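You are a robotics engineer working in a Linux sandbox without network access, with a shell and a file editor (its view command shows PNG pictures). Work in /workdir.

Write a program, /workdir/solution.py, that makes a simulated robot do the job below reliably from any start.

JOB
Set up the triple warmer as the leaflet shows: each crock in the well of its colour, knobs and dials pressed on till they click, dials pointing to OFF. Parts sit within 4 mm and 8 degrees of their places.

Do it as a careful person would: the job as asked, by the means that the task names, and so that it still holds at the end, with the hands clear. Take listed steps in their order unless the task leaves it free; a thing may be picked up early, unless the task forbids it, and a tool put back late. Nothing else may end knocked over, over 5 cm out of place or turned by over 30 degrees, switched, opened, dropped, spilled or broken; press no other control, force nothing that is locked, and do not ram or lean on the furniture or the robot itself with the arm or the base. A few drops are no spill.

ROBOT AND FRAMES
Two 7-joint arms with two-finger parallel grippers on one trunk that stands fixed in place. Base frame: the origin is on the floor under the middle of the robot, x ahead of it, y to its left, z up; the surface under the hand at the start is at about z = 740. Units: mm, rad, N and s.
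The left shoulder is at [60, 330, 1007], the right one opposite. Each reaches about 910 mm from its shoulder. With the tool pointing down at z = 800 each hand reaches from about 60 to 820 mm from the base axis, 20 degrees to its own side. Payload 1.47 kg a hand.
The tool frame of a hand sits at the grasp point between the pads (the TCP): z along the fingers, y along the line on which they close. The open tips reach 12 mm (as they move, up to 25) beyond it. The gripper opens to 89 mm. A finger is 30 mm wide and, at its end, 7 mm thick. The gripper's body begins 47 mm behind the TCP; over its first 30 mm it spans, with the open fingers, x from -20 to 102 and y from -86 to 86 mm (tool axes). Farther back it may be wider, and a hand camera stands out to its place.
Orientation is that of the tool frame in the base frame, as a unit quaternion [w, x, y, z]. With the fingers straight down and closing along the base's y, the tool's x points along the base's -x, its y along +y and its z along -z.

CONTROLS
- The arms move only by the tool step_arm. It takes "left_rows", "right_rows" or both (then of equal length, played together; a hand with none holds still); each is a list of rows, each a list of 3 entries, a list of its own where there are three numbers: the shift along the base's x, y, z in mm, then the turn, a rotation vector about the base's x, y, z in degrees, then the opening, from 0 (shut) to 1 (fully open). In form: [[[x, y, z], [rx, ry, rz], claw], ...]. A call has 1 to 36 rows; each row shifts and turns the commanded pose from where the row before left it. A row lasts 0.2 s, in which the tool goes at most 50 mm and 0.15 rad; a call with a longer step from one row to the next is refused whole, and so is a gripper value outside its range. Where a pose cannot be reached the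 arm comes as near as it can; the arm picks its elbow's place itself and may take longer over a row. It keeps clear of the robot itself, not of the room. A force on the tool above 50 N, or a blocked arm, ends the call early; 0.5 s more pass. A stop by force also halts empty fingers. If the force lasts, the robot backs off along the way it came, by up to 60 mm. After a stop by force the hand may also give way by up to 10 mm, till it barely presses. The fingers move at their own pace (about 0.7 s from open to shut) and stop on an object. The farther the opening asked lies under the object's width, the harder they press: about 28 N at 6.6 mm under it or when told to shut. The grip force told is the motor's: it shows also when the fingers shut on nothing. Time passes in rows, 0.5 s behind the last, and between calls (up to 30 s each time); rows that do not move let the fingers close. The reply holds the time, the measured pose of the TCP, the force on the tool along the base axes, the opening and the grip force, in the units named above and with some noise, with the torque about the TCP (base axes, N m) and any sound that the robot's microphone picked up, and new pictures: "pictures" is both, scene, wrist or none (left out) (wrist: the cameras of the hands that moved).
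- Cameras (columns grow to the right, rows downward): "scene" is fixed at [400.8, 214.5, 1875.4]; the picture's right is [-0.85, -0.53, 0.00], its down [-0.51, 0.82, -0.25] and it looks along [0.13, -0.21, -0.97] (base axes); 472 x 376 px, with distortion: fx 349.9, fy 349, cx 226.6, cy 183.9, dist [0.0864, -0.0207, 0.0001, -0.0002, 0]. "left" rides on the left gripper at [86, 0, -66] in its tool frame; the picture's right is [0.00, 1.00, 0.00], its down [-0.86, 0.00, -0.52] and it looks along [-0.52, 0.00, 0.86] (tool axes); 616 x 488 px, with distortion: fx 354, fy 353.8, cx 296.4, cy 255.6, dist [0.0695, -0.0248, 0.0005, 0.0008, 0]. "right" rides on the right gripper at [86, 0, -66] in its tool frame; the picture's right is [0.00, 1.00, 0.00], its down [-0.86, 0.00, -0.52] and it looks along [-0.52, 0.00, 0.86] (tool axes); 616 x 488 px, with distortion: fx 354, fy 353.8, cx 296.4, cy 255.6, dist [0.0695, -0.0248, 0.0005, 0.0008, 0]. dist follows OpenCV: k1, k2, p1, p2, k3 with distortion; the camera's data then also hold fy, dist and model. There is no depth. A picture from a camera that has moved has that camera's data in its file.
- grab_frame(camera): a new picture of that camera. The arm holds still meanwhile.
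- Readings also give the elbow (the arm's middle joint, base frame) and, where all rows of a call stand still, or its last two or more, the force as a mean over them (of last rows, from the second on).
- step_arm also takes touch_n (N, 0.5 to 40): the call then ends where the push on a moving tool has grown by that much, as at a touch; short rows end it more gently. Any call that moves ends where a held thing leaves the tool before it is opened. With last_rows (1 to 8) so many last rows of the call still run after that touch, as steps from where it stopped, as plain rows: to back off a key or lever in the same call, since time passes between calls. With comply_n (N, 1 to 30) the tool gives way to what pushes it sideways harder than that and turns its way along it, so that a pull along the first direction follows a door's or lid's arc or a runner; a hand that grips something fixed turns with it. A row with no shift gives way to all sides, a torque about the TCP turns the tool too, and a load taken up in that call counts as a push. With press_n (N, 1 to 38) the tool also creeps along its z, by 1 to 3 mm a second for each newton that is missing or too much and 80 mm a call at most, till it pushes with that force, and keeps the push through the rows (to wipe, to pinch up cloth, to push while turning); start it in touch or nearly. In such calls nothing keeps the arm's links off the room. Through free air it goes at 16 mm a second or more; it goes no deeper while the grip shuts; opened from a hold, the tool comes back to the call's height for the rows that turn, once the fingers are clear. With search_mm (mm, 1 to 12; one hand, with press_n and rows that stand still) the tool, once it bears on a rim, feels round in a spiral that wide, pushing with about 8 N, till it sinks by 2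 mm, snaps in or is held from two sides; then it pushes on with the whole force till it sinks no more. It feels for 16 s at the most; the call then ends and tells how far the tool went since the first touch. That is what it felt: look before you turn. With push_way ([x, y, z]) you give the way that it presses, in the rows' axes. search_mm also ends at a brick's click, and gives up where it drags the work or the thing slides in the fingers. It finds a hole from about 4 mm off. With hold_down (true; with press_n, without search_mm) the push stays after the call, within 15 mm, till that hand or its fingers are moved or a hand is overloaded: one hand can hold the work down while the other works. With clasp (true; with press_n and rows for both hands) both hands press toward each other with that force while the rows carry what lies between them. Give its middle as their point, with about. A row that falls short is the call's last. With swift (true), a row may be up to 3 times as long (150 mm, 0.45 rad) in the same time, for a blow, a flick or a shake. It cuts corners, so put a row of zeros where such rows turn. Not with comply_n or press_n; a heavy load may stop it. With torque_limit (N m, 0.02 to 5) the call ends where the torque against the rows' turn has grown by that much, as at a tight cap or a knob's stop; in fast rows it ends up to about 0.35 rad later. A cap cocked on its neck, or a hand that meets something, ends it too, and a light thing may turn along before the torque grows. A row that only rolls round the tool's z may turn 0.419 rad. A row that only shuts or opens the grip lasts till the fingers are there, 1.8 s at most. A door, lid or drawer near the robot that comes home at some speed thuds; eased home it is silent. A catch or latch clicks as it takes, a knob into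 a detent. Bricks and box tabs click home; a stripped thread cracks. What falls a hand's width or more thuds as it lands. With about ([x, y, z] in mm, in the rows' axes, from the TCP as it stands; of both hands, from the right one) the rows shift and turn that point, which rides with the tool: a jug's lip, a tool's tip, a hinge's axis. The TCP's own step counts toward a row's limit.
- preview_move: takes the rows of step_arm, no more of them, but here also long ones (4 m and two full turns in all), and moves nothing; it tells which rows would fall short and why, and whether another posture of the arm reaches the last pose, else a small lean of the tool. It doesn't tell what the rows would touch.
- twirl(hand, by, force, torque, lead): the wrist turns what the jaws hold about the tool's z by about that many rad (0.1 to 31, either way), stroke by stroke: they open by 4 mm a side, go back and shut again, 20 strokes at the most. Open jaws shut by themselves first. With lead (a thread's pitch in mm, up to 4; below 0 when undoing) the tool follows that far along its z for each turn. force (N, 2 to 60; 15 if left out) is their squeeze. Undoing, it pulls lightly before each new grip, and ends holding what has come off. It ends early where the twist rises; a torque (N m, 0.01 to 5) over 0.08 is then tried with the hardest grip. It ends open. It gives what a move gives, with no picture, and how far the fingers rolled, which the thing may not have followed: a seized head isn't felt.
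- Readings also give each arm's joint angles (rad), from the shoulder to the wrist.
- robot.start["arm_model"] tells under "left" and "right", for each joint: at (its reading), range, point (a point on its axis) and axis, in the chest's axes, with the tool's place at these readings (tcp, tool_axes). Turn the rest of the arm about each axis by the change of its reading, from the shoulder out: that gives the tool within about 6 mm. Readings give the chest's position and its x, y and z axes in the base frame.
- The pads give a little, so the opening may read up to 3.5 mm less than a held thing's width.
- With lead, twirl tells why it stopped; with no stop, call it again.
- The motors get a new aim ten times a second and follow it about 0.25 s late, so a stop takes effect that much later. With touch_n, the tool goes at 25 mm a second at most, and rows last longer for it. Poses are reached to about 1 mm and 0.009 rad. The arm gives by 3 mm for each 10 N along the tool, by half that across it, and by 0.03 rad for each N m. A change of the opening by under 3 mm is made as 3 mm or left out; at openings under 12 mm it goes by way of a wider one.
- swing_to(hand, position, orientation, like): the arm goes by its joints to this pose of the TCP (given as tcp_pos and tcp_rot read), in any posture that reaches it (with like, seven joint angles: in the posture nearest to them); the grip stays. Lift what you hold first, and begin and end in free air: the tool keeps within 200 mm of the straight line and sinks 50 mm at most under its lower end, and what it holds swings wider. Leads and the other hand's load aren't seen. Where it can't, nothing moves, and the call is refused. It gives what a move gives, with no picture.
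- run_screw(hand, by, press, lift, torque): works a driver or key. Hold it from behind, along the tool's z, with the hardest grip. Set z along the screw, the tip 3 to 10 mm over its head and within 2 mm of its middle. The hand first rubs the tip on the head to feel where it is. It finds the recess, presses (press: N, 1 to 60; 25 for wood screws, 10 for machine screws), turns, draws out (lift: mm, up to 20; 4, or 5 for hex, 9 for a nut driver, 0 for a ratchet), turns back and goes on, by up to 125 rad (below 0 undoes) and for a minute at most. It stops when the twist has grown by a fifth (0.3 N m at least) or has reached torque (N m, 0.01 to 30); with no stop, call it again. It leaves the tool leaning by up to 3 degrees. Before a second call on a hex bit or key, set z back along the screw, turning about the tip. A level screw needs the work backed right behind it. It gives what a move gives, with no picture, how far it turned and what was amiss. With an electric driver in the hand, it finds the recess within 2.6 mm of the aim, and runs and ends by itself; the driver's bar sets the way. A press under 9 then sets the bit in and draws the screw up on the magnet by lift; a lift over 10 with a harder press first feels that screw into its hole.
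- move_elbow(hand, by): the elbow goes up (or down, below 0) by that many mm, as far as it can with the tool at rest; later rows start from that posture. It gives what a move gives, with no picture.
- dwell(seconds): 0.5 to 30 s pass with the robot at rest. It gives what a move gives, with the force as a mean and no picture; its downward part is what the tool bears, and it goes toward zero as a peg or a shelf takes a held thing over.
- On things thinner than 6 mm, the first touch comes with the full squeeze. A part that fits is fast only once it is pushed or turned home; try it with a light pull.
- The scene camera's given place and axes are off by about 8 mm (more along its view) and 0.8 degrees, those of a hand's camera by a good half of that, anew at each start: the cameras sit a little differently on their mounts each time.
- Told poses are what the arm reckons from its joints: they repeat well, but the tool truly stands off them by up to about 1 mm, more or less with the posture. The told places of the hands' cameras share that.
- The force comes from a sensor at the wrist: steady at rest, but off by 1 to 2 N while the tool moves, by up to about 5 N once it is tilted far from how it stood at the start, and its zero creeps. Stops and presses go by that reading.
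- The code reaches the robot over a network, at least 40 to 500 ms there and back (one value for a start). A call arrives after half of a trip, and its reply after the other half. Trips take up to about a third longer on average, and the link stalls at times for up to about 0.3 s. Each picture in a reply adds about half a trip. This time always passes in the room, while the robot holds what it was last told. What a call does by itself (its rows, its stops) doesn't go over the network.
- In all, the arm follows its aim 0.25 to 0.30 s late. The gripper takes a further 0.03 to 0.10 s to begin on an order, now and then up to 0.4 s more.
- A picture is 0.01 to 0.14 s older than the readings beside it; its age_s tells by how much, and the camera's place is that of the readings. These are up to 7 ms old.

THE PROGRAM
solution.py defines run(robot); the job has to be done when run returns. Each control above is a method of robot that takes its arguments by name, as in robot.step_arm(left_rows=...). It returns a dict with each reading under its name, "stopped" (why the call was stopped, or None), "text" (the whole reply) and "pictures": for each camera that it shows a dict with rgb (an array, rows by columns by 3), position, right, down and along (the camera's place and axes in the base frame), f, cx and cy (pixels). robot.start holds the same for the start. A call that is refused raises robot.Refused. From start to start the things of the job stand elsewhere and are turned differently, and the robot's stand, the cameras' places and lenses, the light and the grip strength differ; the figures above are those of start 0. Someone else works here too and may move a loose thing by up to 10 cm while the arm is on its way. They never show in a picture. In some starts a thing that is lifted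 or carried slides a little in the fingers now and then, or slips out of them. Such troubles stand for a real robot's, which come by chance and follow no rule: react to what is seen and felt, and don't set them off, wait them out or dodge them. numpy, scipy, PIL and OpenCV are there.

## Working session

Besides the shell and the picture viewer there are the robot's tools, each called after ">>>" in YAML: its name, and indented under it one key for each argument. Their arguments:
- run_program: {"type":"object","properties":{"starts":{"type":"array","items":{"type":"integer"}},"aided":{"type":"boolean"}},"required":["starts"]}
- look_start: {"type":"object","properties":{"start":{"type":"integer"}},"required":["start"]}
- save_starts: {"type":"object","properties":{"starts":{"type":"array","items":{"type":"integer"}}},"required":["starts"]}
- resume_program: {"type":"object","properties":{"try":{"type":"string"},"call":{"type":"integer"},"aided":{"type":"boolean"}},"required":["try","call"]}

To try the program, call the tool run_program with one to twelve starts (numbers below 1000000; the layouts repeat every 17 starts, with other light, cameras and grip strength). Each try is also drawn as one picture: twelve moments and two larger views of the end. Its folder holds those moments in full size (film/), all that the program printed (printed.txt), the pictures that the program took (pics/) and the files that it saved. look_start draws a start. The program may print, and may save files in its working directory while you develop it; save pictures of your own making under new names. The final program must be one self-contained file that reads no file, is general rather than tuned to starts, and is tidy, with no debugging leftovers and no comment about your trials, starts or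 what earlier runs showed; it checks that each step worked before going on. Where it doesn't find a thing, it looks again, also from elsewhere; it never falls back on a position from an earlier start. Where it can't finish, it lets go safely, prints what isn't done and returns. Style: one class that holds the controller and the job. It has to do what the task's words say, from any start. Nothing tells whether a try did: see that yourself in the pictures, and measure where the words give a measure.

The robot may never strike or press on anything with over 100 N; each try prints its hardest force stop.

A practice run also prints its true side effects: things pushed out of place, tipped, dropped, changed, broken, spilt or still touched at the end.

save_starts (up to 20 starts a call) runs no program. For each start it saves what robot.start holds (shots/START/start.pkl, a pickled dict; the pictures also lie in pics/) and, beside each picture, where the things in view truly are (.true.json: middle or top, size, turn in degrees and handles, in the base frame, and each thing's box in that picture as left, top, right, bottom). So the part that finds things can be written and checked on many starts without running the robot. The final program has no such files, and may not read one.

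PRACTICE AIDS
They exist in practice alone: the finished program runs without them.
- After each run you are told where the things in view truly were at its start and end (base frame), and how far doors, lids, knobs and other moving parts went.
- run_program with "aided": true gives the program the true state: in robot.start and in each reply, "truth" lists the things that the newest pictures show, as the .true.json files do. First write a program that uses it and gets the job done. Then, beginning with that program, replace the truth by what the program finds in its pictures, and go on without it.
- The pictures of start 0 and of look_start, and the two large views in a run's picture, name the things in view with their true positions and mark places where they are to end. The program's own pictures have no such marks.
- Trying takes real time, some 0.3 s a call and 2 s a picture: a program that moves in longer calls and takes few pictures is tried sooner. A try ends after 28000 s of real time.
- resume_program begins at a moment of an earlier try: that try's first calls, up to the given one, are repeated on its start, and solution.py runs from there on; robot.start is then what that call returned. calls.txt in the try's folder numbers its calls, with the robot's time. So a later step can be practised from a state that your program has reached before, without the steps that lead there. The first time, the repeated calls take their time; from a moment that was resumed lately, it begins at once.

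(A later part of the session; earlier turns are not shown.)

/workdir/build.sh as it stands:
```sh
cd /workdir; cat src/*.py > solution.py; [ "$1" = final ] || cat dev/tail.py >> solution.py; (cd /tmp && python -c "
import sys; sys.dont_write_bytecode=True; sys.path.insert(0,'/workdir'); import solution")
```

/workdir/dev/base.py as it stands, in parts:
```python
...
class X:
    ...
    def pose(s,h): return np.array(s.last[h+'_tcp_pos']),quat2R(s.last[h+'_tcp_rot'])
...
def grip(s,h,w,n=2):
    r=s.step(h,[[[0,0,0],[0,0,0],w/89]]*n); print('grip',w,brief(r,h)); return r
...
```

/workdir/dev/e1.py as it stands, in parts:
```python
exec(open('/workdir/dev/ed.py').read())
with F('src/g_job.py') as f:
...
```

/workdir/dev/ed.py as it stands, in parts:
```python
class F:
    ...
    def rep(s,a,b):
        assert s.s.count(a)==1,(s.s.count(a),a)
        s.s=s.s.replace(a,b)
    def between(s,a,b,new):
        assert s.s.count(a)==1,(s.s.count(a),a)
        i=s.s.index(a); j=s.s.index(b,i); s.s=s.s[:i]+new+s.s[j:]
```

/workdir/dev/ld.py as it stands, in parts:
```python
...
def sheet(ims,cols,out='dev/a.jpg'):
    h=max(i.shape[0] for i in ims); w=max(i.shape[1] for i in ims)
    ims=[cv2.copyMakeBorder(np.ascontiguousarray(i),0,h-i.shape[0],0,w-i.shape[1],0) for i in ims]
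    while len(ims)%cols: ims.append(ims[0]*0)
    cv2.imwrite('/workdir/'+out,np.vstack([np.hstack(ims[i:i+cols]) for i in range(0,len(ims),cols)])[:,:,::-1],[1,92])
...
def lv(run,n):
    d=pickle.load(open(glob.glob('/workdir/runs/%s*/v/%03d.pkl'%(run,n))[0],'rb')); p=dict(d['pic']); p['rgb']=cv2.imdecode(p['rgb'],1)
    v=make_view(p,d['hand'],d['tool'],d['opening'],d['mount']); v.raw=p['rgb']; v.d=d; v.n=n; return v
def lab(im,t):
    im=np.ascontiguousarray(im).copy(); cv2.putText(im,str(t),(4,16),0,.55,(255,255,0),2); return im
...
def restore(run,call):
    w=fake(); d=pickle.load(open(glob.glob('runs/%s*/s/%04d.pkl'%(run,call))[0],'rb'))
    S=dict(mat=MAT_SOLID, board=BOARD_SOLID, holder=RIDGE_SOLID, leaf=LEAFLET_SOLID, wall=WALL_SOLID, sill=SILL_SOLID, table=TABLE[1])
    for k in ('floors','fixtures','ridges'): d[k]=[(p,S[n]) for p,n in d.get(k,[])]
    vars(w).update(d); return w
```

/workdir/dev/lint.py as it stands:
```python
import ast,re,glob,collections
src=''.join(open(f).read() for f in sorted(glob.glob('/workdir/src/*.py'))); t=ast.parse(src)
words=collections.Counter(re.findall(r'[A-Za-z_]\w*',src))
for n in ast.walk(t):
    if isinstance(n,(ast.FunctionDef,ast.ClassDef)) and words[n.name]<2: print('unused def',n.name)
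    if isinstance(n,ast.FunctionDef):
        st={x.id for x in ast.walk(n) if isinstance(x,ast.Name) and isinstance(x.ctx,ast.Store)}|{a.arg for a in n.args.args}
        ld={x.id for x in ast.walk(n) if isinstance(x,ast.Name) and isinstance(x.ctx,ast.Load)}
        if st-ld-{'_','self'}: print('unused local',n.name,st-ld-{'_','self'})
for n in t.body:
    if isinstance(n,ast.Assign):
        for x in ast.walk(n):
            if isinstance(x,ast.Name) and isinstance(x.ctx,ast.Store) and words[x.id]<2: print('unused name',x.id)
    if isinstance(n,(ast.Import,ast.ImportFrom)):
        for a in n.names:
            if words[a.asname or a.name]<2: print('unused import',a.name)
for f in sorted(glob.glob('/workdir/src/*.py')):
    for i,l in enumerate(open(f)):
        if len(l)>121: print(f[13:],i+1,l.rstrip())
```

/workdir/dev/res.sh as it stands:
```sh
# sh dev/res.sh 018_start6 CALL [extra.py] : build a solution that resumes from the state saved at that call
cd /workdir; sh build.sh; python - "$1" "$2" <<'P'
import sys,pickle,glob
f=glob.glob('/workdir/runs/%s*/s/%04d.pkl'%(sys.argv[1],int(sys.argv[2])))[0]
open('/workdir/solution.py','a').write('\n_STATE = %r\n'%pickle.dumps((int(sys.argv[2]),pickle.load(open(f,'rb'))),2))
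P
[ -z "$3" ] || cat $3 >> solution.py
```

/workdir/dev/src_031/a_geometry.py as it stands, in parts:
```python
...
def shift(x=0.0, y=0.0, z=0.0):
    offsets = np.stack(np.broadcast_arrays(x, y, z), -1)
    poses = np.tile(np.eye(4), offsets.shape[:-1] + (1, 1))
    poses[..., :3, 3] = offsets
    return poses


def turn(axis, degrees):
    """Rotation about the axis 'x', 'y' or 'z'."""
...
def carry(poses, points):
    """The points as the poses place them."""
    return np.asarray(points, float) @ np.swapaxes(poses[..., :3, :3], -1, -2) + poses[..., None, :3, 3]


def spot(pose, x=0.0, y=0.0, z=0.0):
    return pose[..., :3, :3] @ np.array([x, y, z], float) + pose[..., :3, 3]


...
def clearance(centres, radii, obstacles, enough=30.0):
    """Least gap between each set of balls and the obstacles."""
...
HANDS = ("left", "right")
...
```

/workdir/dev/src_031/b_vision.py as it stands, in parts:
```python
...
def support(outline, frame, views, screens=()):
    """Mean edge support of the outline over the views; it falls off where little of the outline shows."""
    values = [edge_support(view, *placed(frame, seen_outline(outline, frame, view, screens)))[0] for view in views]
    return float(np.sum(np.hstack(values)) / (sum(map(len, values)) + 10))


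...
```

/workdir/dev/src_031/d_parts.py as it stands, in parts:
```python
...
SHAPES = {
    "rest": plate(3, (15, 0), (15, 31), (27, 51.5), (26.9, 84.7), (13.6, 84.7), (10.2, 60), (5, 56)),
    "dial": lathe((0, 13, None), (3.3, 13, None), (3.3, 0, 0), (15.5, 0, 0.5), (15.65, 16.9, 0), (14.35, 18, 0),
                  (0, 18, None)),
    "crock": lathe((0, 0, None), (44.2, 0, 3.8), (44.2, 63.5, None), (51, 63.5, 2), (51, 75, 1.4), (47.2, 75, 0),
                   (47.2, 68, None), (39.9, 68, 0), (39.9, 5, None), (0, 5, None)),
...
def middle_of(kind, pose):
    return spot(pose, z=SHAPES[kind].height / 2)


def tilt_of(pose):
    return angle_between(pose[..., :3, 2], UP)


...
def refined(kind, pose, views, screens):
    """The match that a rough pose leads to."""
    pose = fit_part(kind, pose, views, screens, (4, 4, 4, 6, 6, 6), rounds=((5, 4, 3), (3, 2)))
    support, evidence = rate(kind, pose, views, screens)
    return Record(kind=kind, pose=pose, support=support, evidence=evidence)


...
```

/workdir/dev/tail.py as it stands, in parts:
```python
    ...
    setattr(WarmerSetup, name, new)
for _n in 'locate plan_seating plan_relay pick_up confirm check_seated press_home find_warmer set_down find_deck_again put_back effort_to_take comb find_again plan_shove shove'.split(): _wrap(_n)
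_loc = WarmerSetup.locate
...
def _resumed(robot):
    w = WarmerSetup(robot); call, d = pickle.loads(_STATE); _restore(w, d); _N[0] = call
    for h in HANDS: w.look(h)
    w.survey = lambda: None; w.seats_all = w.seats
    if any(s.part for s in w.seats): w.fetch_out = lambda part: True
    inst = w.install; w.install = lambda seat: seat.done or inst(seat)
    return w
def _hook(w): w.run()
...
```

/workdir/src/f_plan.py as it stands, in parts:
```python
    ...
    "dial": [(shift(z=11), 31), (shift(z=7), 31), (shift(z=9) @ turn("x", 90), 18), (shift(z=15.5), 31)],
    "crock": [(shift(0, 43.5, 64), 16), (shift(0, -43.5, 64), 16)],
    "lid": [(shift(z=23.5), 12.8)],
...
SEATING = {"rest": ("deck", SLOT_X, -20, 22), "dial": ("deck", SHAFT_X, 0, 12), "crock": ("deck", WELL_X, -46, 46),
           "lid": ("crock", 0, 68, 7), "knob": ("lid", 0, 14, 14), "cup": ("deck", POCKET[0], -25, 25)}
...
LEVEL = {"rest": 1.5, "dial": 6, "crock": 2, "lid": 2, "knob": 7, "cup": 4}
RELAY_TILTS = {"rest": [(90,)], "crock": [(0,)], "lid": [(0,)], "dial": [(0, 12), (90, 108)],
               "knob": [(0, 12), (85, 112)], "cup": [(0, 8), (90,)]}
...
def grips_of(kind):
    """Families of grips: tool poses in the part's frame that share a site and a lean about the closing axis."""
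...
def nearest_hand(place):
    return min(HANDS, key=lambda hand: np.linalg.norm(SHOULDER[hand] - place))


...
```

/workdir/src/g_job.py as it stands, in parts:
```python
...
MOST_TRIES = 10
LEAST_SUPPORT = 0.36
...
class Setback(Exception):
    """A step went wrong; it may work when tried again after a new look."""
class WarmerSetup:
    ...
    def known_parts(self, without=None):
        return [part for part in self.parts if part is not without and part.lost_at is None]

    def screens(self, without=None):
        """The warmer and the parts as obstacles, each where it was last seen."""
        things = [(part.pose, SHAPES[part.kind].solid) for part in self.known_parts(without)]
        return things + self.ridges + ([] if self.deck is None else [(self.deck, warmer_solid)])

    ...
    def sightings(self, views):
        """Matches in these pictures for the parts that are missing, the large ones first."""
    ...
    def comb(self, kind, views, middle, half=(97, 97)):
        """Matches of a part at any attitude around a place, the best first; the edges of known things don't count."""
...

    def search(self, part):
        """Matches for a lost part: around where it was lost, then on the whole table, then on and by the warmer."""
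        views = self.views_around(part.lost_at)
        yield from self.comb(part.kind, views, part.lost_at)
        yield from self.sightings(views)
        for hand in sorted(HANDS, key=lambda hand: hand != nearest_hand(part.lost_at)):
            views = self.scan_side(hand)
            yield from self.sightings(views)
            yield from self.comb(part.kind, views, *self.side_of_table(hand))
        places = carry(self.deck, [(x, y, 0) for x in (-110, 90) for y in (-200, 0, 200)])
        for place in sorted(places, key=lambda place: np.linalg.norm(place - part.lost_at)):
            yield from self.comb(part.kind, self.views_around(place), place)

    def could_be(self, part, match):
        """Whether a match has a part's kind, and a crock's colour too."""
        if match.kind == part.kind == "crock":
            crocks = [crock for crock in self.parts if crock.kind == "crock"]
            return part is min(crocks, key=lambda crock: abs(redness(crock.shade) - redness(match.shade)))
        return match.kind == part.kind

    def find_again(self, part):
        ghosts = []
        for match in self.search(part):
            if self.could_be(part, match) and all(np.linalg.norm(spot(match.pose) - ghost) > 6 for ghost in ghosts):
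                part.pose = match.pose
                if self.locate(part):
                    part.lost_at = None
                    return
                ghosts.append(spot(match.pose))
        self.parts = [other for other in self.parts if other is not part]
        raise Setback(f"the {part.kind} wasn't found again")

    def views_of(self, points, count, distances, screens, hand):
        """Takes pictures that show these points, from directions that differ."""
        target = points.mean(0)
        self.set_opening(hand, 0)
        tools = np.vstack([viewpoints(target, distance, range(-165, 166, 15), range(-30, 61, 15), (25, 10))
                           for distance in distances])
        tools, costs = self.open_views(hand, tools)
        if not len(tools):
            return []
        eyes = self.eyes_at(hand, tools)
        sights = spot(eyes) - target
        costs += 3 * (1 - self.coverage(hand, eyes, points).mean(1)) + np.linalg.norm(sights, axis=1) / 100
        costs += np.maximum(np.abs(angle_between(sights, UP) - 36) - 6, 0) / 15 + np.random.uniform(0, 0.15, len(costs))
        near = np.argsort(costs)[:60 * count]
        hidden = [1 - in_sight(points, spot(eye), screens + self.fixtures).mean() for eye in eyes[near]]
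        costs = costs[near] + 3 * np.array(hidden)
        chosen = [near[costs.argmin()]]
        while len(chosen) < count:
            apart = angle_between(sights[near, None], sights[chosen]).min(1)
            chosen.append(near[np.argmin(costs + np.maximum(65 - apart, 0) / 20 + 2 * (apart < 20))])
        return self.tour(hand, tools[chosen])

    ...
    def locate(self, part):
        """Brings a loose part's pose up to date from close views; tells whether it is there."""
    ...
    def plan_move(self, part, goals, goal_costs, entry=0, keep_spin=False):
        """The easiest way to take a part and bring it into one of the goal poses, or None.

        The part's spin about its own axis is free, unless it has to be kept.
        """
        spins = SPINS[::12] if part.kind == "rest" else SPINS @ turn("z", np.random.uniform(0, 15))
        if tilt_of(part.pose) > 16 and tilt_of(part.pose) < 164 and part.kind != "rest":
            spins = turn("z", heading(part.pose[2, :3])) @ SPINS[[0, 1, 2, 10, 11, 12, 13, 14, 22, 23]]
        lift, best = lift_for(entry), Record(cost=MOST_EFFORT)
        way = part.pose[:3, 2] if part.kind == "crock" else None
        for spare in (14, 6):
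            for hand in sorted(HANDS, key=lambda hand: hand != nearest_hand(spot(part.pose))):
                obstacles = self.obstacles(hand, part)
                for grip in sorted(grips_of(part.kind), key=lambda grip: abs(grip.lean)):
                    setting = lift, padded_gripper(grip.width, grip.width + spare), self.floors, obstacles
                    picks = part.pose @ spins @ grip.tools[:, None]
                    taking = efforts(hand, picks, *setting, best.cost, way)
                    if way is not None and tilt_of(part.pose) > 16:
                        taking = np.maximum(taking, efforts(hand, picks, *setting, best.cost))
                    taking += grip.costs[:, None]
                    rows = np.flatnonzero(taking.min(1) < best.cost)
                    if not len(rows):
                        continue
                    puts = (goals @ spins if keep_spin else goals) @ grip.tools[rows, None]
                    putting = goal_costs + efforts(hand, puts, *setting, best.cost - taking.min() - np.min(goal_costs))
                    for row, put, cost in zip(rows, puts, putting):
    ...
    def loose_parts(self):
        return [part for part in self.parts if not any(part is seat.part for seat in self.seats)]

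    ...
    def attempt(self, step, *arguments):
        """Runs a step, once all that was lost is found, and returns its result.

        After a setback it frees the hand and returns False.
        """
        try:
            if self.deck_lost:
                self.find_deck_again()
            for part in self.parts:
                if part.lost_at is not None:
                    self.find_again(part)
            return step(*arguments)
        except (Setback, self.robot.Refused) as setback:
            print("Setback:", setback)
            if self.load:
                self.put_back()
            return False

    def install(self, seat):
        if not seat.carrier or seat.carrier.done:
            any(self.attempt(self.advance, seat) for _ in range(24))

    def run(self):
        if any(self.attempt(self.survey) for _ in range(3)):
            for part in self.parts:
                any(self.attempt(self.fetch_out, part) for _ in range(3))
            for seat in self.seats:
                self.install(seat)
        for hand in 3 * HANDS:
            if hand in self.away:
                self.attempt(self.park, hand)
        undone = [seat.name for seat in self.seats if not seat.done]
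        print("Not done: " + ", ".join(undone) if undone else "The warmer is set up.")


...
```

View /workdir/runs/036_start136/film.png

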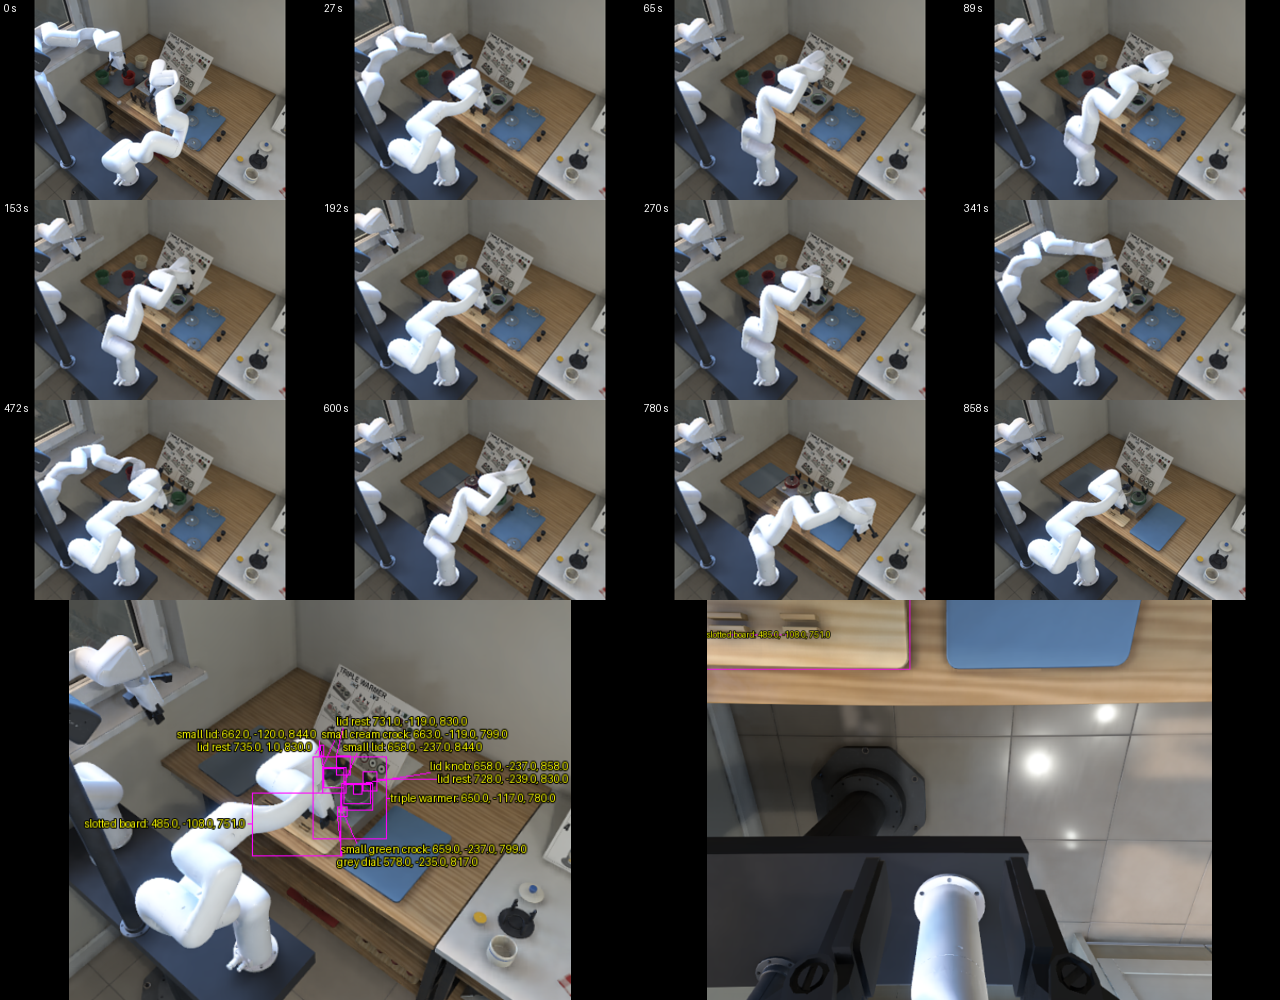

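```bash
cd /workdir && sed -n 75,301p src/d_parts.py
```

```text
                  (0, 18, None)),
    "crock": lathe((0, 0, None), (44.2, 0, 3.8), (44.2, 63.5, None), (51, 63.5, 2), (51, 75, 1.4), (47.2, 75, 0),
                   (47.2, 68, None), (39.9, 68, 0), (39.9, 5, None), (0, 5, None)),
    "lid": lathe((0, 8, None), (39.7, 0, None), (44.5, 0, 0), (44.5, 5, 0.8), (39.7, 5, 0), (11.2, 12, 0),
                 (11.2, 14, 0), (6.2, 14, None), (6.2, 28, 1.4), (0, 28, None)),
    "knob": lathe((0, 15, None), (7, 15, None), (7, 0, 0), (10.4, 0, 1), (10.4, 15, None), (15, 18.5, 3.5),
                  (15, 27, 2.4), (0, 27, None)),
    "cup": lathe((0, 0, None), (17, 0, 3), (17, 62, 0.5), (13.75, 62, 0), (13.75, 3, None), (0, 3, None)),
}
MARK = joined([line((2.5, y, 18), (13.8, y, 18), 1.4) for y in (-1.65, 1.65)]
              + [line((1.9, -1.1, 18), (1.9, 1.1, 18), 0.7)])
TEMPLATE_POINTS, TEMPLATE_REACH, EDGE_BINS, CUBE = 36, 21, 12, 48
RESTING_TILTS = {"rest": (0, 90), "dial": (0, 28, 90, 180), "crock": (0,), "lid": (0,), "knob": (0, 82, 180),
                 "cup": (0, 90, 180)}


def stance(kind, tilt, yaw):
    """Pose of a part that rests on z = 0 with its middle over the origin."""
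    shape = SHAPES[kind]
    pose = turn("z", yaw) @ turn("y", tilt) @ shift(z=-shape.height / 2)
    return shift(z=-carry(pose, shape.hull)[..., 2].min(-1)) @ pose


def stances(kind):
    for tilt in RESTING_TILTS[kind]:
        step = 360 if tilt % 180 == 0 and kind != "rest" else 45 if tilt < 45 and kind != "rest" else 20
        for yaw in range(0, 360, step):
            yield tilt, stance(kind, tilt, yaw)


def middle_of(kind, pose):
    return spot(pose, z=SHAPES[kind].height / 2)


def tilt_of(pose):
    return angle_between(pose[..., :3, 2], UP)


def levelled(kind, pose):
    return shift(*middle_of(kind, pose)) @ turn("z", heading(pose[:3, 0])) @ shift(z=-SHAPES[kind].height / 2)


def fit_part(kind, pose, views, screens, slack, pivot=None, marked=False, **options):
    """Fits a part's pose.  The slack counts in the pivot's frame, by default a level one at the part's middle."""
    pivot = shift(*middle_of(kind, pose)) if pivot is None else pivot
    inner = inverse(pivot) @ pose

    def outline(eye):
        eye = spot(inverse(inner), *eye)
        return placed(inner, joined([SHAPES[kind].outline(eye)] + [MARK] * int(marked and angle_between(eye, UP) < 68)))
    return fit(outline, pivot, views, slack, screens, **options) @ inner


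def best_fit(kind, starts, views, screens, slack):
    """The best of the poses that these near ones lead to, and its support."""
    poses = [fit_part(kind, start, views, screens, slack, start, rounds=((4, 3), (2, 2))) for start in starts]
    return max(((pose, support(SHAPES[kind].outline, pose, views, screens)) for pose in poses), key=lambda fit: fit[1])


def rate(kind, pose, views, screens):
    """How well a part at this pose matches the pictures.

    The support is that of the outline's weaker sides, so that a stray line alone doesn't count.
    The evidence also grows with the length of outline that is matched.
    """
    curves = [seen_outline(SHAPES[kind].outline, pose, view, screens) for view in views]
    values = np.hstack([edge_support(view, *placed(pose, curve))[0] for view, curve in zip(views, curves)])
    if len(values) < 12:
        return 0.0, 0.0
    points = joined(curves)[0]
    spokes = points - [0, 0, SHAPES[kind].height / 2]
    spokes = spokes[:, 1:] if kind == "rest" else spokes @ pose[:3, :3].T
    sides = np.int32((heading(spokes) + 180) / 60) % 6
    means = np.bincount(sides, values, 6) / (np.bincount(sides, minlength=6) + 1)
    return np.sort(means)[:3].mean(), np.sum(values - 0.3)


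def refined(kind, pose, views, screens):
    """The match that a rough pose leads to."""
    pose = fit_part(kind, pose, views, screens, (4, 4, 4, 6, 6, 6), rounds=((5, 4, 3), (3, 2)))
    support, evidence = rate(kind, pose, views, screens)
    return Record(kind=kind, pose=pose, support=support, evidence=evidence)


def polished(match, views, screens):
    """A match that is freed from a near miss by fitting again from poses a little off it."""
    centred = shift(z=SHAPES[match.kind].height / 2)
    for jolt in np.vstack([np.diag([5, 5, 4, 7, 7, 7]) * sign for sign in (1, -1, 0.6, -0.6)]):
        other = refined(match.kind, match.pose @ centred @ twist(jolt) @ inverse(centred), views, screens)
        match = other if other.evidence > match.evidence else match
    return match


def distinct(matches):
    """The matches that lie apart from all better ones, the best first."""
    kept = []
    for match in sorted(matches, key=lambda match: -match.evidence):
        if all(np.abs(match.pose - other.pose)[:3, 2:].max(0) @ [15, 1] > 5 for other in kept):
            kept.append(match)
    return kept


def hunt(kind, views, place, reach, floors, screens):
    """The best match of a part that rests on one of these floors within reach of a place."""
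    shape, tilts = SHAPES[kind], RESTING_TILTS[kind]
    offsets = plan_grid((0, 0, 0), (reach + 0.1, reach + 0.1), 3.0).reshape(-1, 3)
    guesses = []
    for floor, (tilt, pose) in itertools.product(floors, stances(kind)):
        pose = shift(place[0], place[1], floor) @ pose
        sums, counts = np.zeros(len(offsets)), np.full(len(offsets), 6.0)
        for view in views:
            points, tangents = placed(pose, shape.outline(spot(inverse(pose) @ view.eye)))
            some = slice(None, None, 1 + len(points) // 45)
            values, shown = rough_support(view, points[some], tangents[some], offsets)
            sums, counts = sums + values.sum(1), counts + shown.sum(1)
        best = np.argmax(sums / counts)
        guesses.append((sums[best] / counts[best], tilt, shift(*offsets[best]) @ pose))
    guesses.sort(key=lambda guess: -guess[0])
    leaders = [guess for tilt in tilts for guess in [guess for guess in guesses if guess[1] == tilt][:2]]
    matches = [refined(kind, guess[2], views, screens) for guess in sorted(leaders, key=lambda guess: -guess[0])[:8]]
    return max(matches, key=lambda match: match.evidence)


def even_turns(step):
    """Rotations that spread the z axis evenly over all directions, about this many degrees apart."""
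    return np.array([turn("z", yaw) @ turn("y", tilt) for tilt in range(0, 181, step)
                     for yaw in np.linspace(0, 360, 1 + int(360 / step * np.sin(np.radians(tilt))), endpoint=False)])


@functools.cache
def templates(kind):
    """All attitudes of a part about its middle, and its outline as seen from all directions."""
    shape, centred = SHAPES[kind], shift(z=-SHAPES[kind].height / 2)
    attitudes = even_turns(15 if shape.radius > 40 else 18)
    if kind == "rest":
        attitudes = (attitudes[:, None] @ turn("z", np.arange(0, 180, 22.5))).reshape(-1, 4, 4)
    directions = even_turns(10)[:, :3, 2]
    curves = [placed(centred, shape.outline(300 * direction - spot(centred) + 0.1)) for direction in directions]
    some = [np.int32(np.linspace(0, len(curve[0]) - 1, TEMPLATE_POINTS)) for curve in curves]
    points, tangents = (np.array([curve[i][rows] for curve, rows in zip(curves, some)]) for i in (0, 1))
    return Record(attitudes=attitudes, directions=directions, points=points, tangents=tangents)


def edge_responses(view):
    """For each of several directions, a map at half size of how near an edge of that direction lies."""
    angles = 2 * np.pi * np.arange(EDGE_BINS) / EDGE_BINS
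    along = np.array([view.edges @ np.float32([np.cos(angle), np.sin(angle)]) for angle in angles])
    spread = np.array([cv2.GaussianBlur(cv2.dilate(np.maximum(image, 0) ** 3, np.ones((3, 3))), (0, 0), 1.3)
                       for image in along])
    maps = np.int8(100 * (spread - 0.7 * spread.mean(0)))[:, ::2, ::2]
    border = 2 * TEMPLATE_REACH + 1
    return sliding_window_view(np.pad(maps, ((0, 0), (border, border), (border, border))), (border, border), (1, 2))


def rummage(kind, views, places, screens):
    """Rough poses of a part at any attitude, with its middle in the cubes around these places; the best first."""
    known, steps = templates(kind), np.arange(2 - CUBE / 2, CUBE / 2, 4)
    offsets = np.array(list(itertools.product(steps, steps, steps)))
    samples, sample_of = np.unique(np.floor(offsets / 12) * 12 + 6, axis=0, return_inverse=True)
    responses, guesses = [edge_responses(view) for view in views], []
    for place in places:
        poses = shift(*place) @ known.attitudes
        sums, counts = np.zeros((len(poses), len(offsets)), np.float32), np.ones(len(offsets))
        for view, windows in zip(views, responses):
            tops = place + samples + 0.7 * SHAPES[kind].radius * UP
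            shown = in_sight(tops, spot(view.eye), screens) & (sample(view.free, project(view, tops)) > 0)
            shown = shown[sample_of.ravel()]
            if not shown.any():
                continue
            nearest = np.argmax((spot(view.eye) - place) @ poses[:, :3, :3] @ known.directions.T, 1)
            pixels = project(view, carry(poses, known.points[nearest]))
            ahead = project(view, carry(poses, known.points[nearest] + known.tangents[nearest]))
            bins = np.int32(np.round((heading(ahead - pixels) + 90) * EDGE_BINS / 180)) % EDGE_BINS
            cells = np.clip(np.int32(np.round(pixels / 2)) + TEMPLATE_REACH + 1, 0, np.array(windows.shape[2:0:-1]) - 1)
            maps = windows[bins, cells[..., 1], cells[..., 0]].sum(1, dtype=np.int16)
            moves = np.int32(np.round((project(view, place + offsets) - project(view, place)) / 2))
            columns, rows = np.clip(moves + TEMPLATE_REACH, 0, 2 * TEMPLATE_REACH).T
            sums += maps[:, rows, columns] * shown
            counts += shown
        scores = sums / np.float32(counts)
        for best in np.argsort(-scores.max(1))[:4]:
            pose = shift(*offsets[scores[best].argmax()]) @ poses[best] @ shift(z=-SHAPES[kind].height / 2)
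            guesses.append((scores[best].max(), pose))
    return [pose for _, pose in sorted(guesses, key=lambda guess: -guess[0])]


def flipped(kind, pose):
    return pose @ shift(z=SHAPES[kind].height) @ turn("x", 180)


def mouth_contrasts(pose, views, screens):
    """For each view that shows a cup's upper end, how much more its shading varies than a closed end's can."""
    points = carry(pose, np.vstack([circle(radius, SHAPES["cup"].height)[0] for radius in (3, 6, 8.5, 11)]))
    for view in views:
        pixels, eye = project(view, points), spot(view.eye)
        shown = (sample(view.free, pixels) > 0.99) & in_sight(points, eye, screens)
        if shown.all() and angle_between(pose[:3, 2], eye - points.mean(0)) < 70:
            yield np.ptp(np.percentile(np.log(sample(view.rgb, pixels).mean(1) + 20), (5, 95))) - 0.29


def with_mouth(pose, views, screens):
    """A cup's pose, turned over if need be so that its z points to the open end."""
    return max((pose, flipped("cup", pose)), key=lambda option: sum(mouth_contrasts(option, views, screens)))


def with_pointer(pose, views, screens):
    """A dial's pose, spun so that its x follows the red mark; None where no mark shows."""
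    angles = np.arange(0, 360, 3.0)
    spokes = carry(pose @ turn("z", angles), [(r, 0, SHAPES["dial"].height) for r in (6, 8, 10, 12)])
    sums, counts = np.zeros(len(angles)), np.full(len(angles), 1e-6)
    for view in views:
        pixels = project(view, spokes)
        shown = (sample(view.free, pixels) > 0.99) & (angle_between(pose[:3, 2], spot(view.eye) - spot(pose)) < 72)
        shown &= in_sight(spokes.reshape(-1, 3), spot(view.eye), screens).reshape(shown.shape)
        if shown.any():
            red = redness(sample(view.rgb, pixels))
            sums, counts = sums + ((red - np.median(red[shown])) * shown).sum(1), counts + shown.sum(1)
    red = sums / counts
    if red.max() < 0.12:
        return None
    offsets = wrapped(angles - angles[red.argmax()])
    weights = np.maximum(red - 0.3 * red.max(), 0) * (np.abs(offsets) < 30)
    pose = pose @ turn("z", angles[red.argmax()] + np.average(offsets, weights=weights))
    return fit_part("dial", pose, views, screens, (1, 1, 0.5, 0.5, 0.5, 10), pose, marked=True,
                    rounds=((4, 3, 2), (2, 2, 2)))
```

```bash
cd /workdir && cat > dev/q52.py <<'E'
exec(open('dev/ld.py').read())
vs=[lv('036_start125',n) for n in range(89,94)]+[lv('036_start136',149)]
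sheet([cv2.resize(lab(v.raw,v.n),None,fx=.75,fy=.75) for v in vs],3)
E
OMP_NUM_THREADS=1 python dev/q52.py
```

```text
(no output)
```

View /workdir/dev/a.jpg

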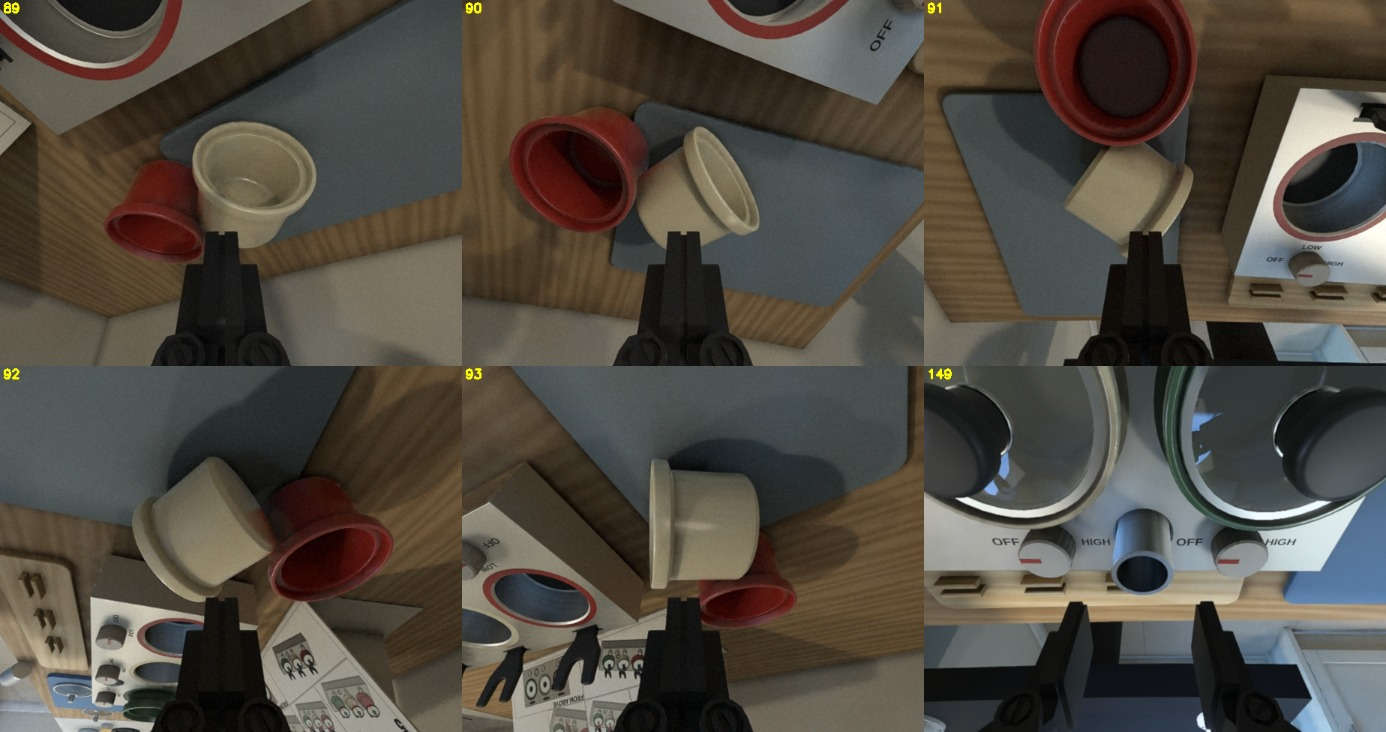

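```bash
cd /workdir && ls runs/036_start125/s | tr '\n' ' ' | cut -c1-300; cat > dev/q53.py <<'E'
exec(open('dev/ld.py').read())
vs=[lv('036_start125',n) for n in range(89,94)]
w=restore('036_start125',317)
print([(g.lean,len(g.tools)) for g in grips_of('crock')])
old=w.is_credible
def ic(m,without=None):
    hull=carry(m.pose,SHAPES[m.kind].hull)
    print(middle_of(m.kind,m.pose),tilt_of(m.pose),m.support,m.evidence,[(spot(p).round(),round(float(clearance(hull,np.zeros(len(hull)),[(p,s)])),1)) for p,s in w.screens()+w.floors+w.fixtures if clearance(hull,np.zeros(len(hull)),[(p,s)])<3])
    return old(m,without)
w.is_credible=ic
print([(p.colour,middle_of('crock',p.pose),p.lost_at) for p in w.parts if p.kind=='crock'])
w.comb('crock',vs,np.array([698.3,282.1,964]))
E
OMP_NUM_THREADS=1 python dev/q53.py; V=1 OMP_NUM_THREADS=1 timeout 300 python dev/ps.py crock 84 12 table 1
```

```text
0000.pkl 0061.pkl 0089.pkl 0090.pkl 0111.pkl 0112.pkl 0133.pkl 0134.pkl 0157.pkl 0178.pkl 0187.pkl 0188.pkl 0209.pkl 0218.pkl 0219.pkl 0240.pkl 0269.pkl 0279.pkl 0280.pkl 0300.pkl 0301.pkl 0317.pkl 0424.pkl 0447.pkl 0448.pkl 0472.pkl 0473.pkl 0496.pkl 0497.pkl 0519.pkl 0531.pkl 0532.pkl 0554.pkl 056
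[(-60, 3), (-50, 4), (-40, 4), (-30, 6), (-20, 4), (-10, 4), (0, 4), (10, 4), (20, 4), (30, 6), (40, 4), (50, 4), (60, 3), (-60, 3), (-50, 4), (-40, 4), (-30, 6), (-20, 4), (-10, 4), (0, 4), (10, 4), (20, 4), (30, 6), (40, 4), (50, 4), (60, 3)]
[('green', array([ 669.45, -124.87,  798.67]), None), ('red', array([773.98, 308.04, 782.91]), None), ('cream', array([700.44, 507.51, 781.96]), array([698.3, 282.1, 964. ]))]
[779.33 300.37 782.9 ] 9.64899504910167 0.6973015154860874 339.60485578711746 [(array([768., 308., 746.]), -2.5), (array([  0.,   0., 740.]), -1.5), (array([589., 354., 750.]), -0.3)]
start66 deck(-67 297) ax-76 [r c5.8 w16 tl44>39](414 -594 740 t0) SEAT r c0.2 w16 tl0>0 4s
start71 deck(-155 262) ax64 [l c7.2 w16 tl34>50](489 191 749 t0) SEAT l c0.2 w16 tl0>0 4s
start69 deck(84 322) ax164 [l c6.9 w16 tl63>19](471 511 739 t0) SEAT l c0.7 w16 tl0>0 3s
start63 deck(-296 191) ax-157 [r c5.5 w16 tl74>9](590 -498 740 t0) SEAT r c0.5 w16 tl0>0 3s
start48 deck(-68 262) ax-143 [l c5.2 w16 tl74>9](500 400 749 t0) SEAT l c0.2 w16 tl0>0 4s
start61 deck(40 295) ax-17 {shove 33 21}{shove 9 0}{shove -5 -8}{shove 9 0}{shove -5 -8}{shove -5 -8} 18s
start84 deck(-224 451) ax-144 STUCK 3s
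start45 deck(28 328) ax-93 [l c6.0 w16 tl44>39](510 341 749 t0) SEAT l c0.2 w16 tl0>0 3s
start68 deck(74 331) ax47 {shove 34 -20}{shove 5 -8}{shove 5 -8}{shove 5 -8}{shove -7 -6}{shove 9 0} 17s
start76 deck(-117 352) ax-118 [r c5.8 w16 tl74>9](608 -225 749 t0) SEAT r c0.2 w16 tl0>0 4s
start73 deck(-111 329) ax-127 [l c5.6 w16 tl74>9](471 492 749 t0) SEAT l c0.2 w16 tl0>0 4s
start78 deck(-187 141) ax131 [l c8.2 w16 tl74>9](443 405 749 t0) SEAT l c0.5 w16 tl0>0 3s
crock 84.0 table moves [3 0 9]
```

```bash
cd /workdir && grep -n "lost_at\|loose_parts\|MOST_TRIES\|\.tries" src/*.py | cut -c1-150; sed -n '/^def support/,/^def /p;/^def seen_outline/,/^def /p;/^def without_outlines/,/^def /p' src/b_vision.py
```

```text
src/f_plan.py:41:    return Record(kind=match.kind, pose=match.pose, shade=match.shade, colour=None, lost_at=None, places=[], tries=0)
src/g_job.py:5:MOST_TRIES = 10
src/g_job.py:76:            part.lost_at = spot(self.tool(hand))
src/g_job.py:162:        return [part for part in self.parts if part is not without and part.lost_at is None]
src/g_job.py:390:        views = self.views_around(part.lost_at)
src/g_job.py:391:        yield from self.comb(part.kind, views, part.lost_at)
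src/g_job.py:393:        for hand in sorted(HANDS, key=lambda hand: hand != nearest_hand(part.lost_at)):
src/g_job.py:398:        for place in sorted(places, key=lambda place: np.linalg.norm(place - part.lost_at)):
src/g_job.py:414:                    part.lost_at = None
src/g_job.py:454:        views = self.close_views(part, 2 if tilt_of(part.pose) < 20 and part.lost_at is None else 3)
src/g_job.py:459:        if match.support < 0.5 or part.lost_at is not None:
src/g_job.py:476:            part.lost_at = middle_of(part.kind, part.pose)
src/g_job.py:842:    def loose_parts(self):
src/g_job.py:846:        return [part for part in self.loose_parts() if suits(part, seat) and part.tries < MOST_TRIES]
src/g_job.py:871:            part.lost_at = stroke.goal + spot(self.tool(hand)) - spot(stroke.end)
src/g_job.py:885:        if part.lost_at is None and near and self.effort_to_take(part, later=True) > 1.5:
src/g_job.py:894:        part = min(self.parts_for(seat), key=lambda part: (part.tries // 4, not self.on_warmer(part),
src/g_job.py:896:        part.tries += 1
src/g_job.py:905:            others = [other for other in self.loose_parts() if other is not part]
src/g_job.py:914:        stray = next((part for part in self.loose_parts()
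src/g_job.py:915:                      if self.on_warmer(part) and not suits(part, seat) and part.tries < MOST_TRIES), None)
src/g_job.py:917:            stray.tries += 1
src/g_job.py:947:                if part.lost_at is not None:
def seen_outline(outline, frame, view, screens=()):
    """The part of an outline that a view shows, in the outline's own frame."""
    points, tangents = outline(spot(inverse(frame) @ view.eye))
    there = carry(frame, points)
    shown = sample(view.free, project(view, there)) > 0.99
    shown[shown] = in_sight(there[shown], spot(view.eye), screens)
    return points[shown], tangents[shown]


def support(outline, frame, views, screens=()):
def support(outline, frame, views, screens=()):
    """Mean edge support of the outline over the views; it falls off where little of the outline shows."""
    values = [edge_support(view, *placed(frame, seen_outline(outline, frame, view, screens)))[0] for view in views]
    return float(np.sum(np.hstack(values)) / (sum(map(len, values)) + 10))


def without_outlines(view, things, screens):
def without_outlines(view, things, screens):
    """A copy of a view in which the edges of these things, each a pose and an outline, don't count."""
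    keep = np.ones(view.free.shape, np.float32)
    for pose, outline in things:
        points, tangents = placed(pose, seen_outline(outline, pose, view, screens))
        for start, end in zip(project(view, points - 3 * tangents), project(view, points + 3 * tangents)):
            cv2.line(keep, np.int32(start.round()).tolist(), np.int32(end.round()).tolist(), 0, 2)
    edges = view.edges * keep[..., None]
    return Record(**{**vars(view), "edges": edges, "wide_edges": cv2.GaussianBlur(edges, (0, 0), 1.2),
                     "free": view.free * keep})


def circle(radius, z=0.0, x=0.0, y=0.0):
```

```bash
cd /workdir && python - <<'E'
exec(open('/workdir/dev/ed.py').read())
with F('src/f_plan.py') as f:
    f.rep('''    "crock": [(shift(0, 43.5, 64), 16), (shift(0, -43.5, 64), 16)],''',
          '''    "crock": [(shift(0, 43.5, 64), 16), (shift(0, -43.5, 64), 16),
              (shift(40, 0, 37.5) @ turn("z", 90) @ turn("x", 90), 75)],''')
    f.rep('''RELAY_TILTS = {"rest": [(90,)], "crock": [(0,)], "lid"''','''RELAY_TILTS = {"rest": [(90,)], "crock": [(0,), (84,)], "lid"''')
with F('src/g_job.py') as f:
    f.rep('MOST_TRIES = 10','MOST_TRIES = 12')
    f.rep('''    def screens(self, without=None):''','''    def loose_parts(self):
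        return [part for part in self.known_parts() if not any(part is seat.part for seat in self.seats)]

    def lost_parts(self):
        return [part for part in self.parts if part.lost_at is not None and part.tries < MOST_TRIES]

    def screens(self, without=None):''')
    f.rep('''    def loose_parts(self):
        return [part for part in self.parts if not any(part is seat.part for seat in self.seats)]

''','')
    f.rep('''    def search(self, part):''','''    def check_neighbours(self, place, views):
        """Takes those loose parts near a place for lost that have been knocked aside; tells whether there are any."""
        known = self.loose_parts()
        for part in known:
            if np.linalg.norm((middle_of(part.kind, part.pose) - place)[:2]) < 110 + SHAPES[part.kind].radius:
                match = refined(part.kind, part.pose, views, self.screens(part))
                if match.support > LEAST_SUPPORT:
                    part.pose = match.pose
                else:
                    part.lost_at = middle_of(part.kind, part.pose)
        return any(part.lost_at is not None for part in known)

    def search(self, part):''')
    f.rep('''        yield from self.sightings(views)
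        for hand in sorted(HANDS, key=lambda hand: hand != nearest_hand(part.lost_at)):''','''        yield from self.sightings(views)
        if views and self.check_neighbours(part.lost_at, views):
            yield from self.comb(part.kind, views, part.lost_at)
        for hand in sorted(HANDS, key=lambda hand: hand != nearest_hand(part.lost_at)):''')
    f.between('    def find_again(self, part):','    def views_of(','''    def find_again(self, part):
        """Searches until a lost part turns up, this one or another."""
        part.tries += 1
        ghosts = []
        for match in self.search(part):
            found = next((other for other in [part] + self.lost_parts() if self.could_be(other, match)), None)
            if found and all(np.linalg.norm(spot(match.pose) - ghost) > 6 for ghost in ghosts):
                found.pose = match.pose
                if self.locate(found):
                    found.lost_at = None
                    return
                ghosts.append(spot(match.pose))
        part.tries = MOST_TRIES
        raise Setback(f"the {part.kind} wasn't found again")

''')
    f.rep('''        way = part.pose[:3, 2] if part.kind == "crock" else None
        for spare in (14, 6):''','''        for spare in (14, 6):''')
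    f.rep('''                    picks = part.pose @ spins @ grip.tools[:, None]
''','''                    picks = part.pose @ spins @ grip.tools[:, None]
                    way = part.pose[:3, 2] if part.kind == "crock" and grip.width < 20 else None
''')
    f.rep('''            for part in self.parts:
                if part.lost_at is not None:
                    self.find_again(part)
''','''            while self.lost_parts():
                self.find_again(self.lost_parts()[0])
''')
    f.between('    def install(self, seat):','        for hand in 3 * HANDS:','''    def install(self, kind):
        """Fills the seats of one kind; a part that was given up gets a second chance once the others are in."""
        for second in (False, True):
            for part in self.parts:
                if second and part.kind == kind:
                    part.tries = MOST_TRIES // 2
            for seat in self.seats:
                if seat.kind == kind and not seat.done and (not seat.carrier or seat.carrier.done):
                    any(self.attempt(self.advance, seat) for _ in range(24))

    def run(self):
        if any(self.attempt(self.survey) for _ in range(3)):
            for part in self.parts:
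                any(self.attempt(self.fetch_out, part) for _ in range(3))
            for kind in SEATING:
                self.install(kind)
''')
with F('dev/tail.py') as f:
    f.rep("    inst = w.install; w.install = lambda seat: seat.done or inst(seat)\n","")
    f.rep("find_again plan_shove shove'","find_again plan_shove shove check_neighbours'")
E
cat > dev/q53.py <<'E'
exec(open('dev/ld.py').read())
vs=[lv('036_start125',n) for n in range(89,94)]
w=restore('036_start125',317); P=np.array([698.3,282.1,964])
def show(ms): print([(middle_of(m.kind,m.pose),tilt_of(m.pose).round(),m.support.round(2)) for m in ms]); return ms
print(w.check_neighbours(P,vs),[(p.colour,middle_of('crock',p.pose),p.lost_at) for p in w.parts if p.kind=='crock'])
ms=show(w.comb('crock',vs,P))
red=[p for p in w.parts if p.colour=='red'][0]
if red.lost_at is not None:
    red.pose=ms[0].pose; red.lost_at=None
    show(w.comb('crock',vs,P))
print([(g.lean,g.width,len(g.tools)) for g in grips_of('crock') if g.width>20])
E
(OMP_NUM_THREADS=1 python dev/q53.py > dev/o1.txt 2>&1 & V=1 OMP_NUM_THREADS=1 timeout 400 python dev/ps.py crock 84 12 table 1 > dev/o2.txt 2>&1; wait); cat dev/o1.txt dev/o2.txt
```

```text
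True [('green', array([ 669.45, -124.87,  798.67]), None), ('red', array([773.98, 308.04, 782.91]), array([773.98, 308.04, 782.91])), ('cream', array([700.44, 507.51, 781.96]), array([698.3, 282.1, 964. ]))]
[(array([779.48, 300.6 , 782.81]), np.float64(9.0), np.float64(0.65)), (array([681.61, 300.09, 796.84]), np.float64(83.0), np.float64(0.7))]
[(array([681.6 , 300.07, 796.83]), np.float64(84.0), np.float64(0.73))]
[(-110, 75, 1), (-100, 75, 9), (-90, 75, 12), (-80, 75, 12), (-70, 75, 12), (-60, 75, 12), (-50, 75, 12), (-40, 75, 12), (-30, 75, 12), (-20, 75, 12), (-10, 75, 12), (0, 75, 12), (10, 75, 12), (20, 75, 12), (30, 75, 12), (40, 75, 12), (50, 75, 12), (60, 75, 12), (70, 75, 12), (80, 75, 12), (90, 75, 12), (100, 75, 9), (110, 75, 1)]
start66 deck(-67 297) ax-76 [r c5.8 w16 tl44>39](414 -594 740 t0) SEAT r c0.2 w16 tl0>0 4s
start71 deck(-155 262) ax64 [l c7.2 w16 tl34>50](489 191 749 t0) SEAT l c0.2 w16 tl0>0 5s
start69 deck(84 322) ax164 [l c6.9 w16 tl63>19](471 511 739 t0) SEAT l c0.7 w16 tl0>0 3s
start63 deck(-296 191) ax-157 [r c5.5 w16 tl74>9](590 -498 740 t0) SEAT r c0.5 w16 tl0>0 3s
start48 deck(-68 262) ax-143 [l c5.2 w16 tl74>9](500 400 749 t0) SEAT l c0.2 w16 tl0>0 5s
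start61 deck(40 295) ax-17 [l c4.1 w75 tl5>5](462 436 796 t84) [r c4.9 w16 tl74>9](483 -475 739 t0) SEAT r c0.3 w16 tl0>0 10s
start84 deck(-224 451) ax-144 [l c7.4 w75 tl7>11](422 525 786 t84) [l c7.5 w75 tl11>11](462 525 786 t84) [l c5.1 w75 tl16>5](519 430 796 t84) [r c6.1 w16 tl63>19](521 -502 740 t0) SEAT r c0.2 w16 tl0>0 23s
start45 deck(28 328) ax-93 [l c6.0 w16 tl44>39](510 341 749 t0) SEAT l c0.2 w16 tl0>0 4s
start68 deck(74 331) ax47 [l c3.6 w75 tl16>5](568 302 796 t84) [r c4.7 w16 tl74>9](455 -656 740 t0) SEAT r c0.2 w16 tl0>0 8s
start76 deck(-117 352) ax-118 [r c5.8 w16 tl74>9](608 -225 749 t0) SEAT r c0.2 w16 tl0>0 4s
start73 deck(-111 329) ax-127 [l c5.6 w16 tl74>9](471 492 749 t0) SEAT l c0.2 w16 tl0>0 5s
start78 deck(-187 141) ax131 [l c8.2 w16 tl74>9](443 405 749 t0) SEAT l c0.5 w16 tl0>0 4s
crock 84.0 table moves [0 0 9 2 0 1]
```

```bash
cd /workdir && python dev/lint.py; cat > dev/x_w.py <<'E'
def _hook(w):
    w.install('crock')
    print([(s.name, s.done) for s in w.seats if s.kind == 'crock'])
E
sh dev/res.sh 036_start125 317 dev/x_w.py
```

```text
unused local deck_outline {'eye'}
unused def __init__
```

>>> resume_program:
  try: "036_start125"
  call: 317
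  aided: true

```text
start 125: the program ran to its end; ended at 1267 s after 249 calls; force stops 0; side effects: tw crock cream on the floor; picture: runs/037_start125/film.png
truly, at the start (base frame, mm): triple warmer middle [664.0, -4.0, 780.0], turned -94.0 degrees; small red crock middle [774.0, 309.0, 784.0], turned 100.0 degrees; small lid middle [529.0, -512.0, 754.0], turned -29.0 degrees; lid rest middle [491.0, 113.0, 792.0], turned -91.0 degrees; small cream crock middle [702.0, 507.0, 783.0], turned -23.0 degrees; small lid middle [493.0, -298.0, 764.0], turned 24.0 degrees; lid rest middle [490.0, 28.0, 792.0], turned -91.0 degrees; small green crock middle [480.0, 404.0, 787.0], turned -90.0 degrees; small lid middle [760.0, -448.0, 763.0], turned 13.0 degrees; lid rest middle [489.0, -57.0, 792.0], turned -91.0 degrees; spoon cup middle [397.0, -204.0, 756.0], turned -35.0 degrees; lid knob middle [784.0, -327.0, 753.0], turned 60.0 degrees; grey dial middle [449.0, 232.0, 757.0], turned -149.0 degrees; lid knob middle [666.0, -296.0, 763.0], turned 92.0 degrees; lid knob middle [752.0, -257.0, 763.0], turned -82.0 degrees; grey dial middle [597.0, 434.0, 759.0], turned -56.0 degrees
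truly, at the end (base frame, mm): triple warmer middle [664.0, -4.0, 780.0], turned -94.0 degrees; small red crock middle [684.0, 115.0, 799.0], turned 129.0 degrees; small lid middle [529.0, -512.0, 754.0], turned -29.0 degrees; lid rest middle [753.0, 111.0, 830.0], turned -94.0 degrees; small cream crock middle [231.0, 249.0, 37.0], turned -105.0 degrees; small lid middle [493.0, -298.0, 764.0], turned 24.0 degrees; lid rest middle [745.0, -9.0, 830.0], turned -93.0 degrees; small green crock middle [669.0, -124.0, 799.0], turned 123.0 degrees; small lid middle [760.0, -448.0, 763.0], turned 13.0 degrees; lid rest middle [737.0, -128.0, 830.0], turned -94.0 degrees; spoon cup middle [397.0, -204.0, 756.0], turned -35.0 degrees; lid knob middle [784.0, -327.0, 753.0], turned 60.0 degrees; grey dial middle [587.0, -119.0, 817.0], turned -97.0 degrees; lid knob middle [666.0, -296.0, 763.0], turned 92.0 degrees; grey dial middle [603.0, 120.0, 817.0], turned -94.0 degrees; lid knob middle [752.0, -257.0, 763.0], turned -82.0 degrees
Setback: the crock wasn't found again
Setback: the crock wasn't found again
[('green crock', True), ('cream crock', False), ('red crock', True)]
```

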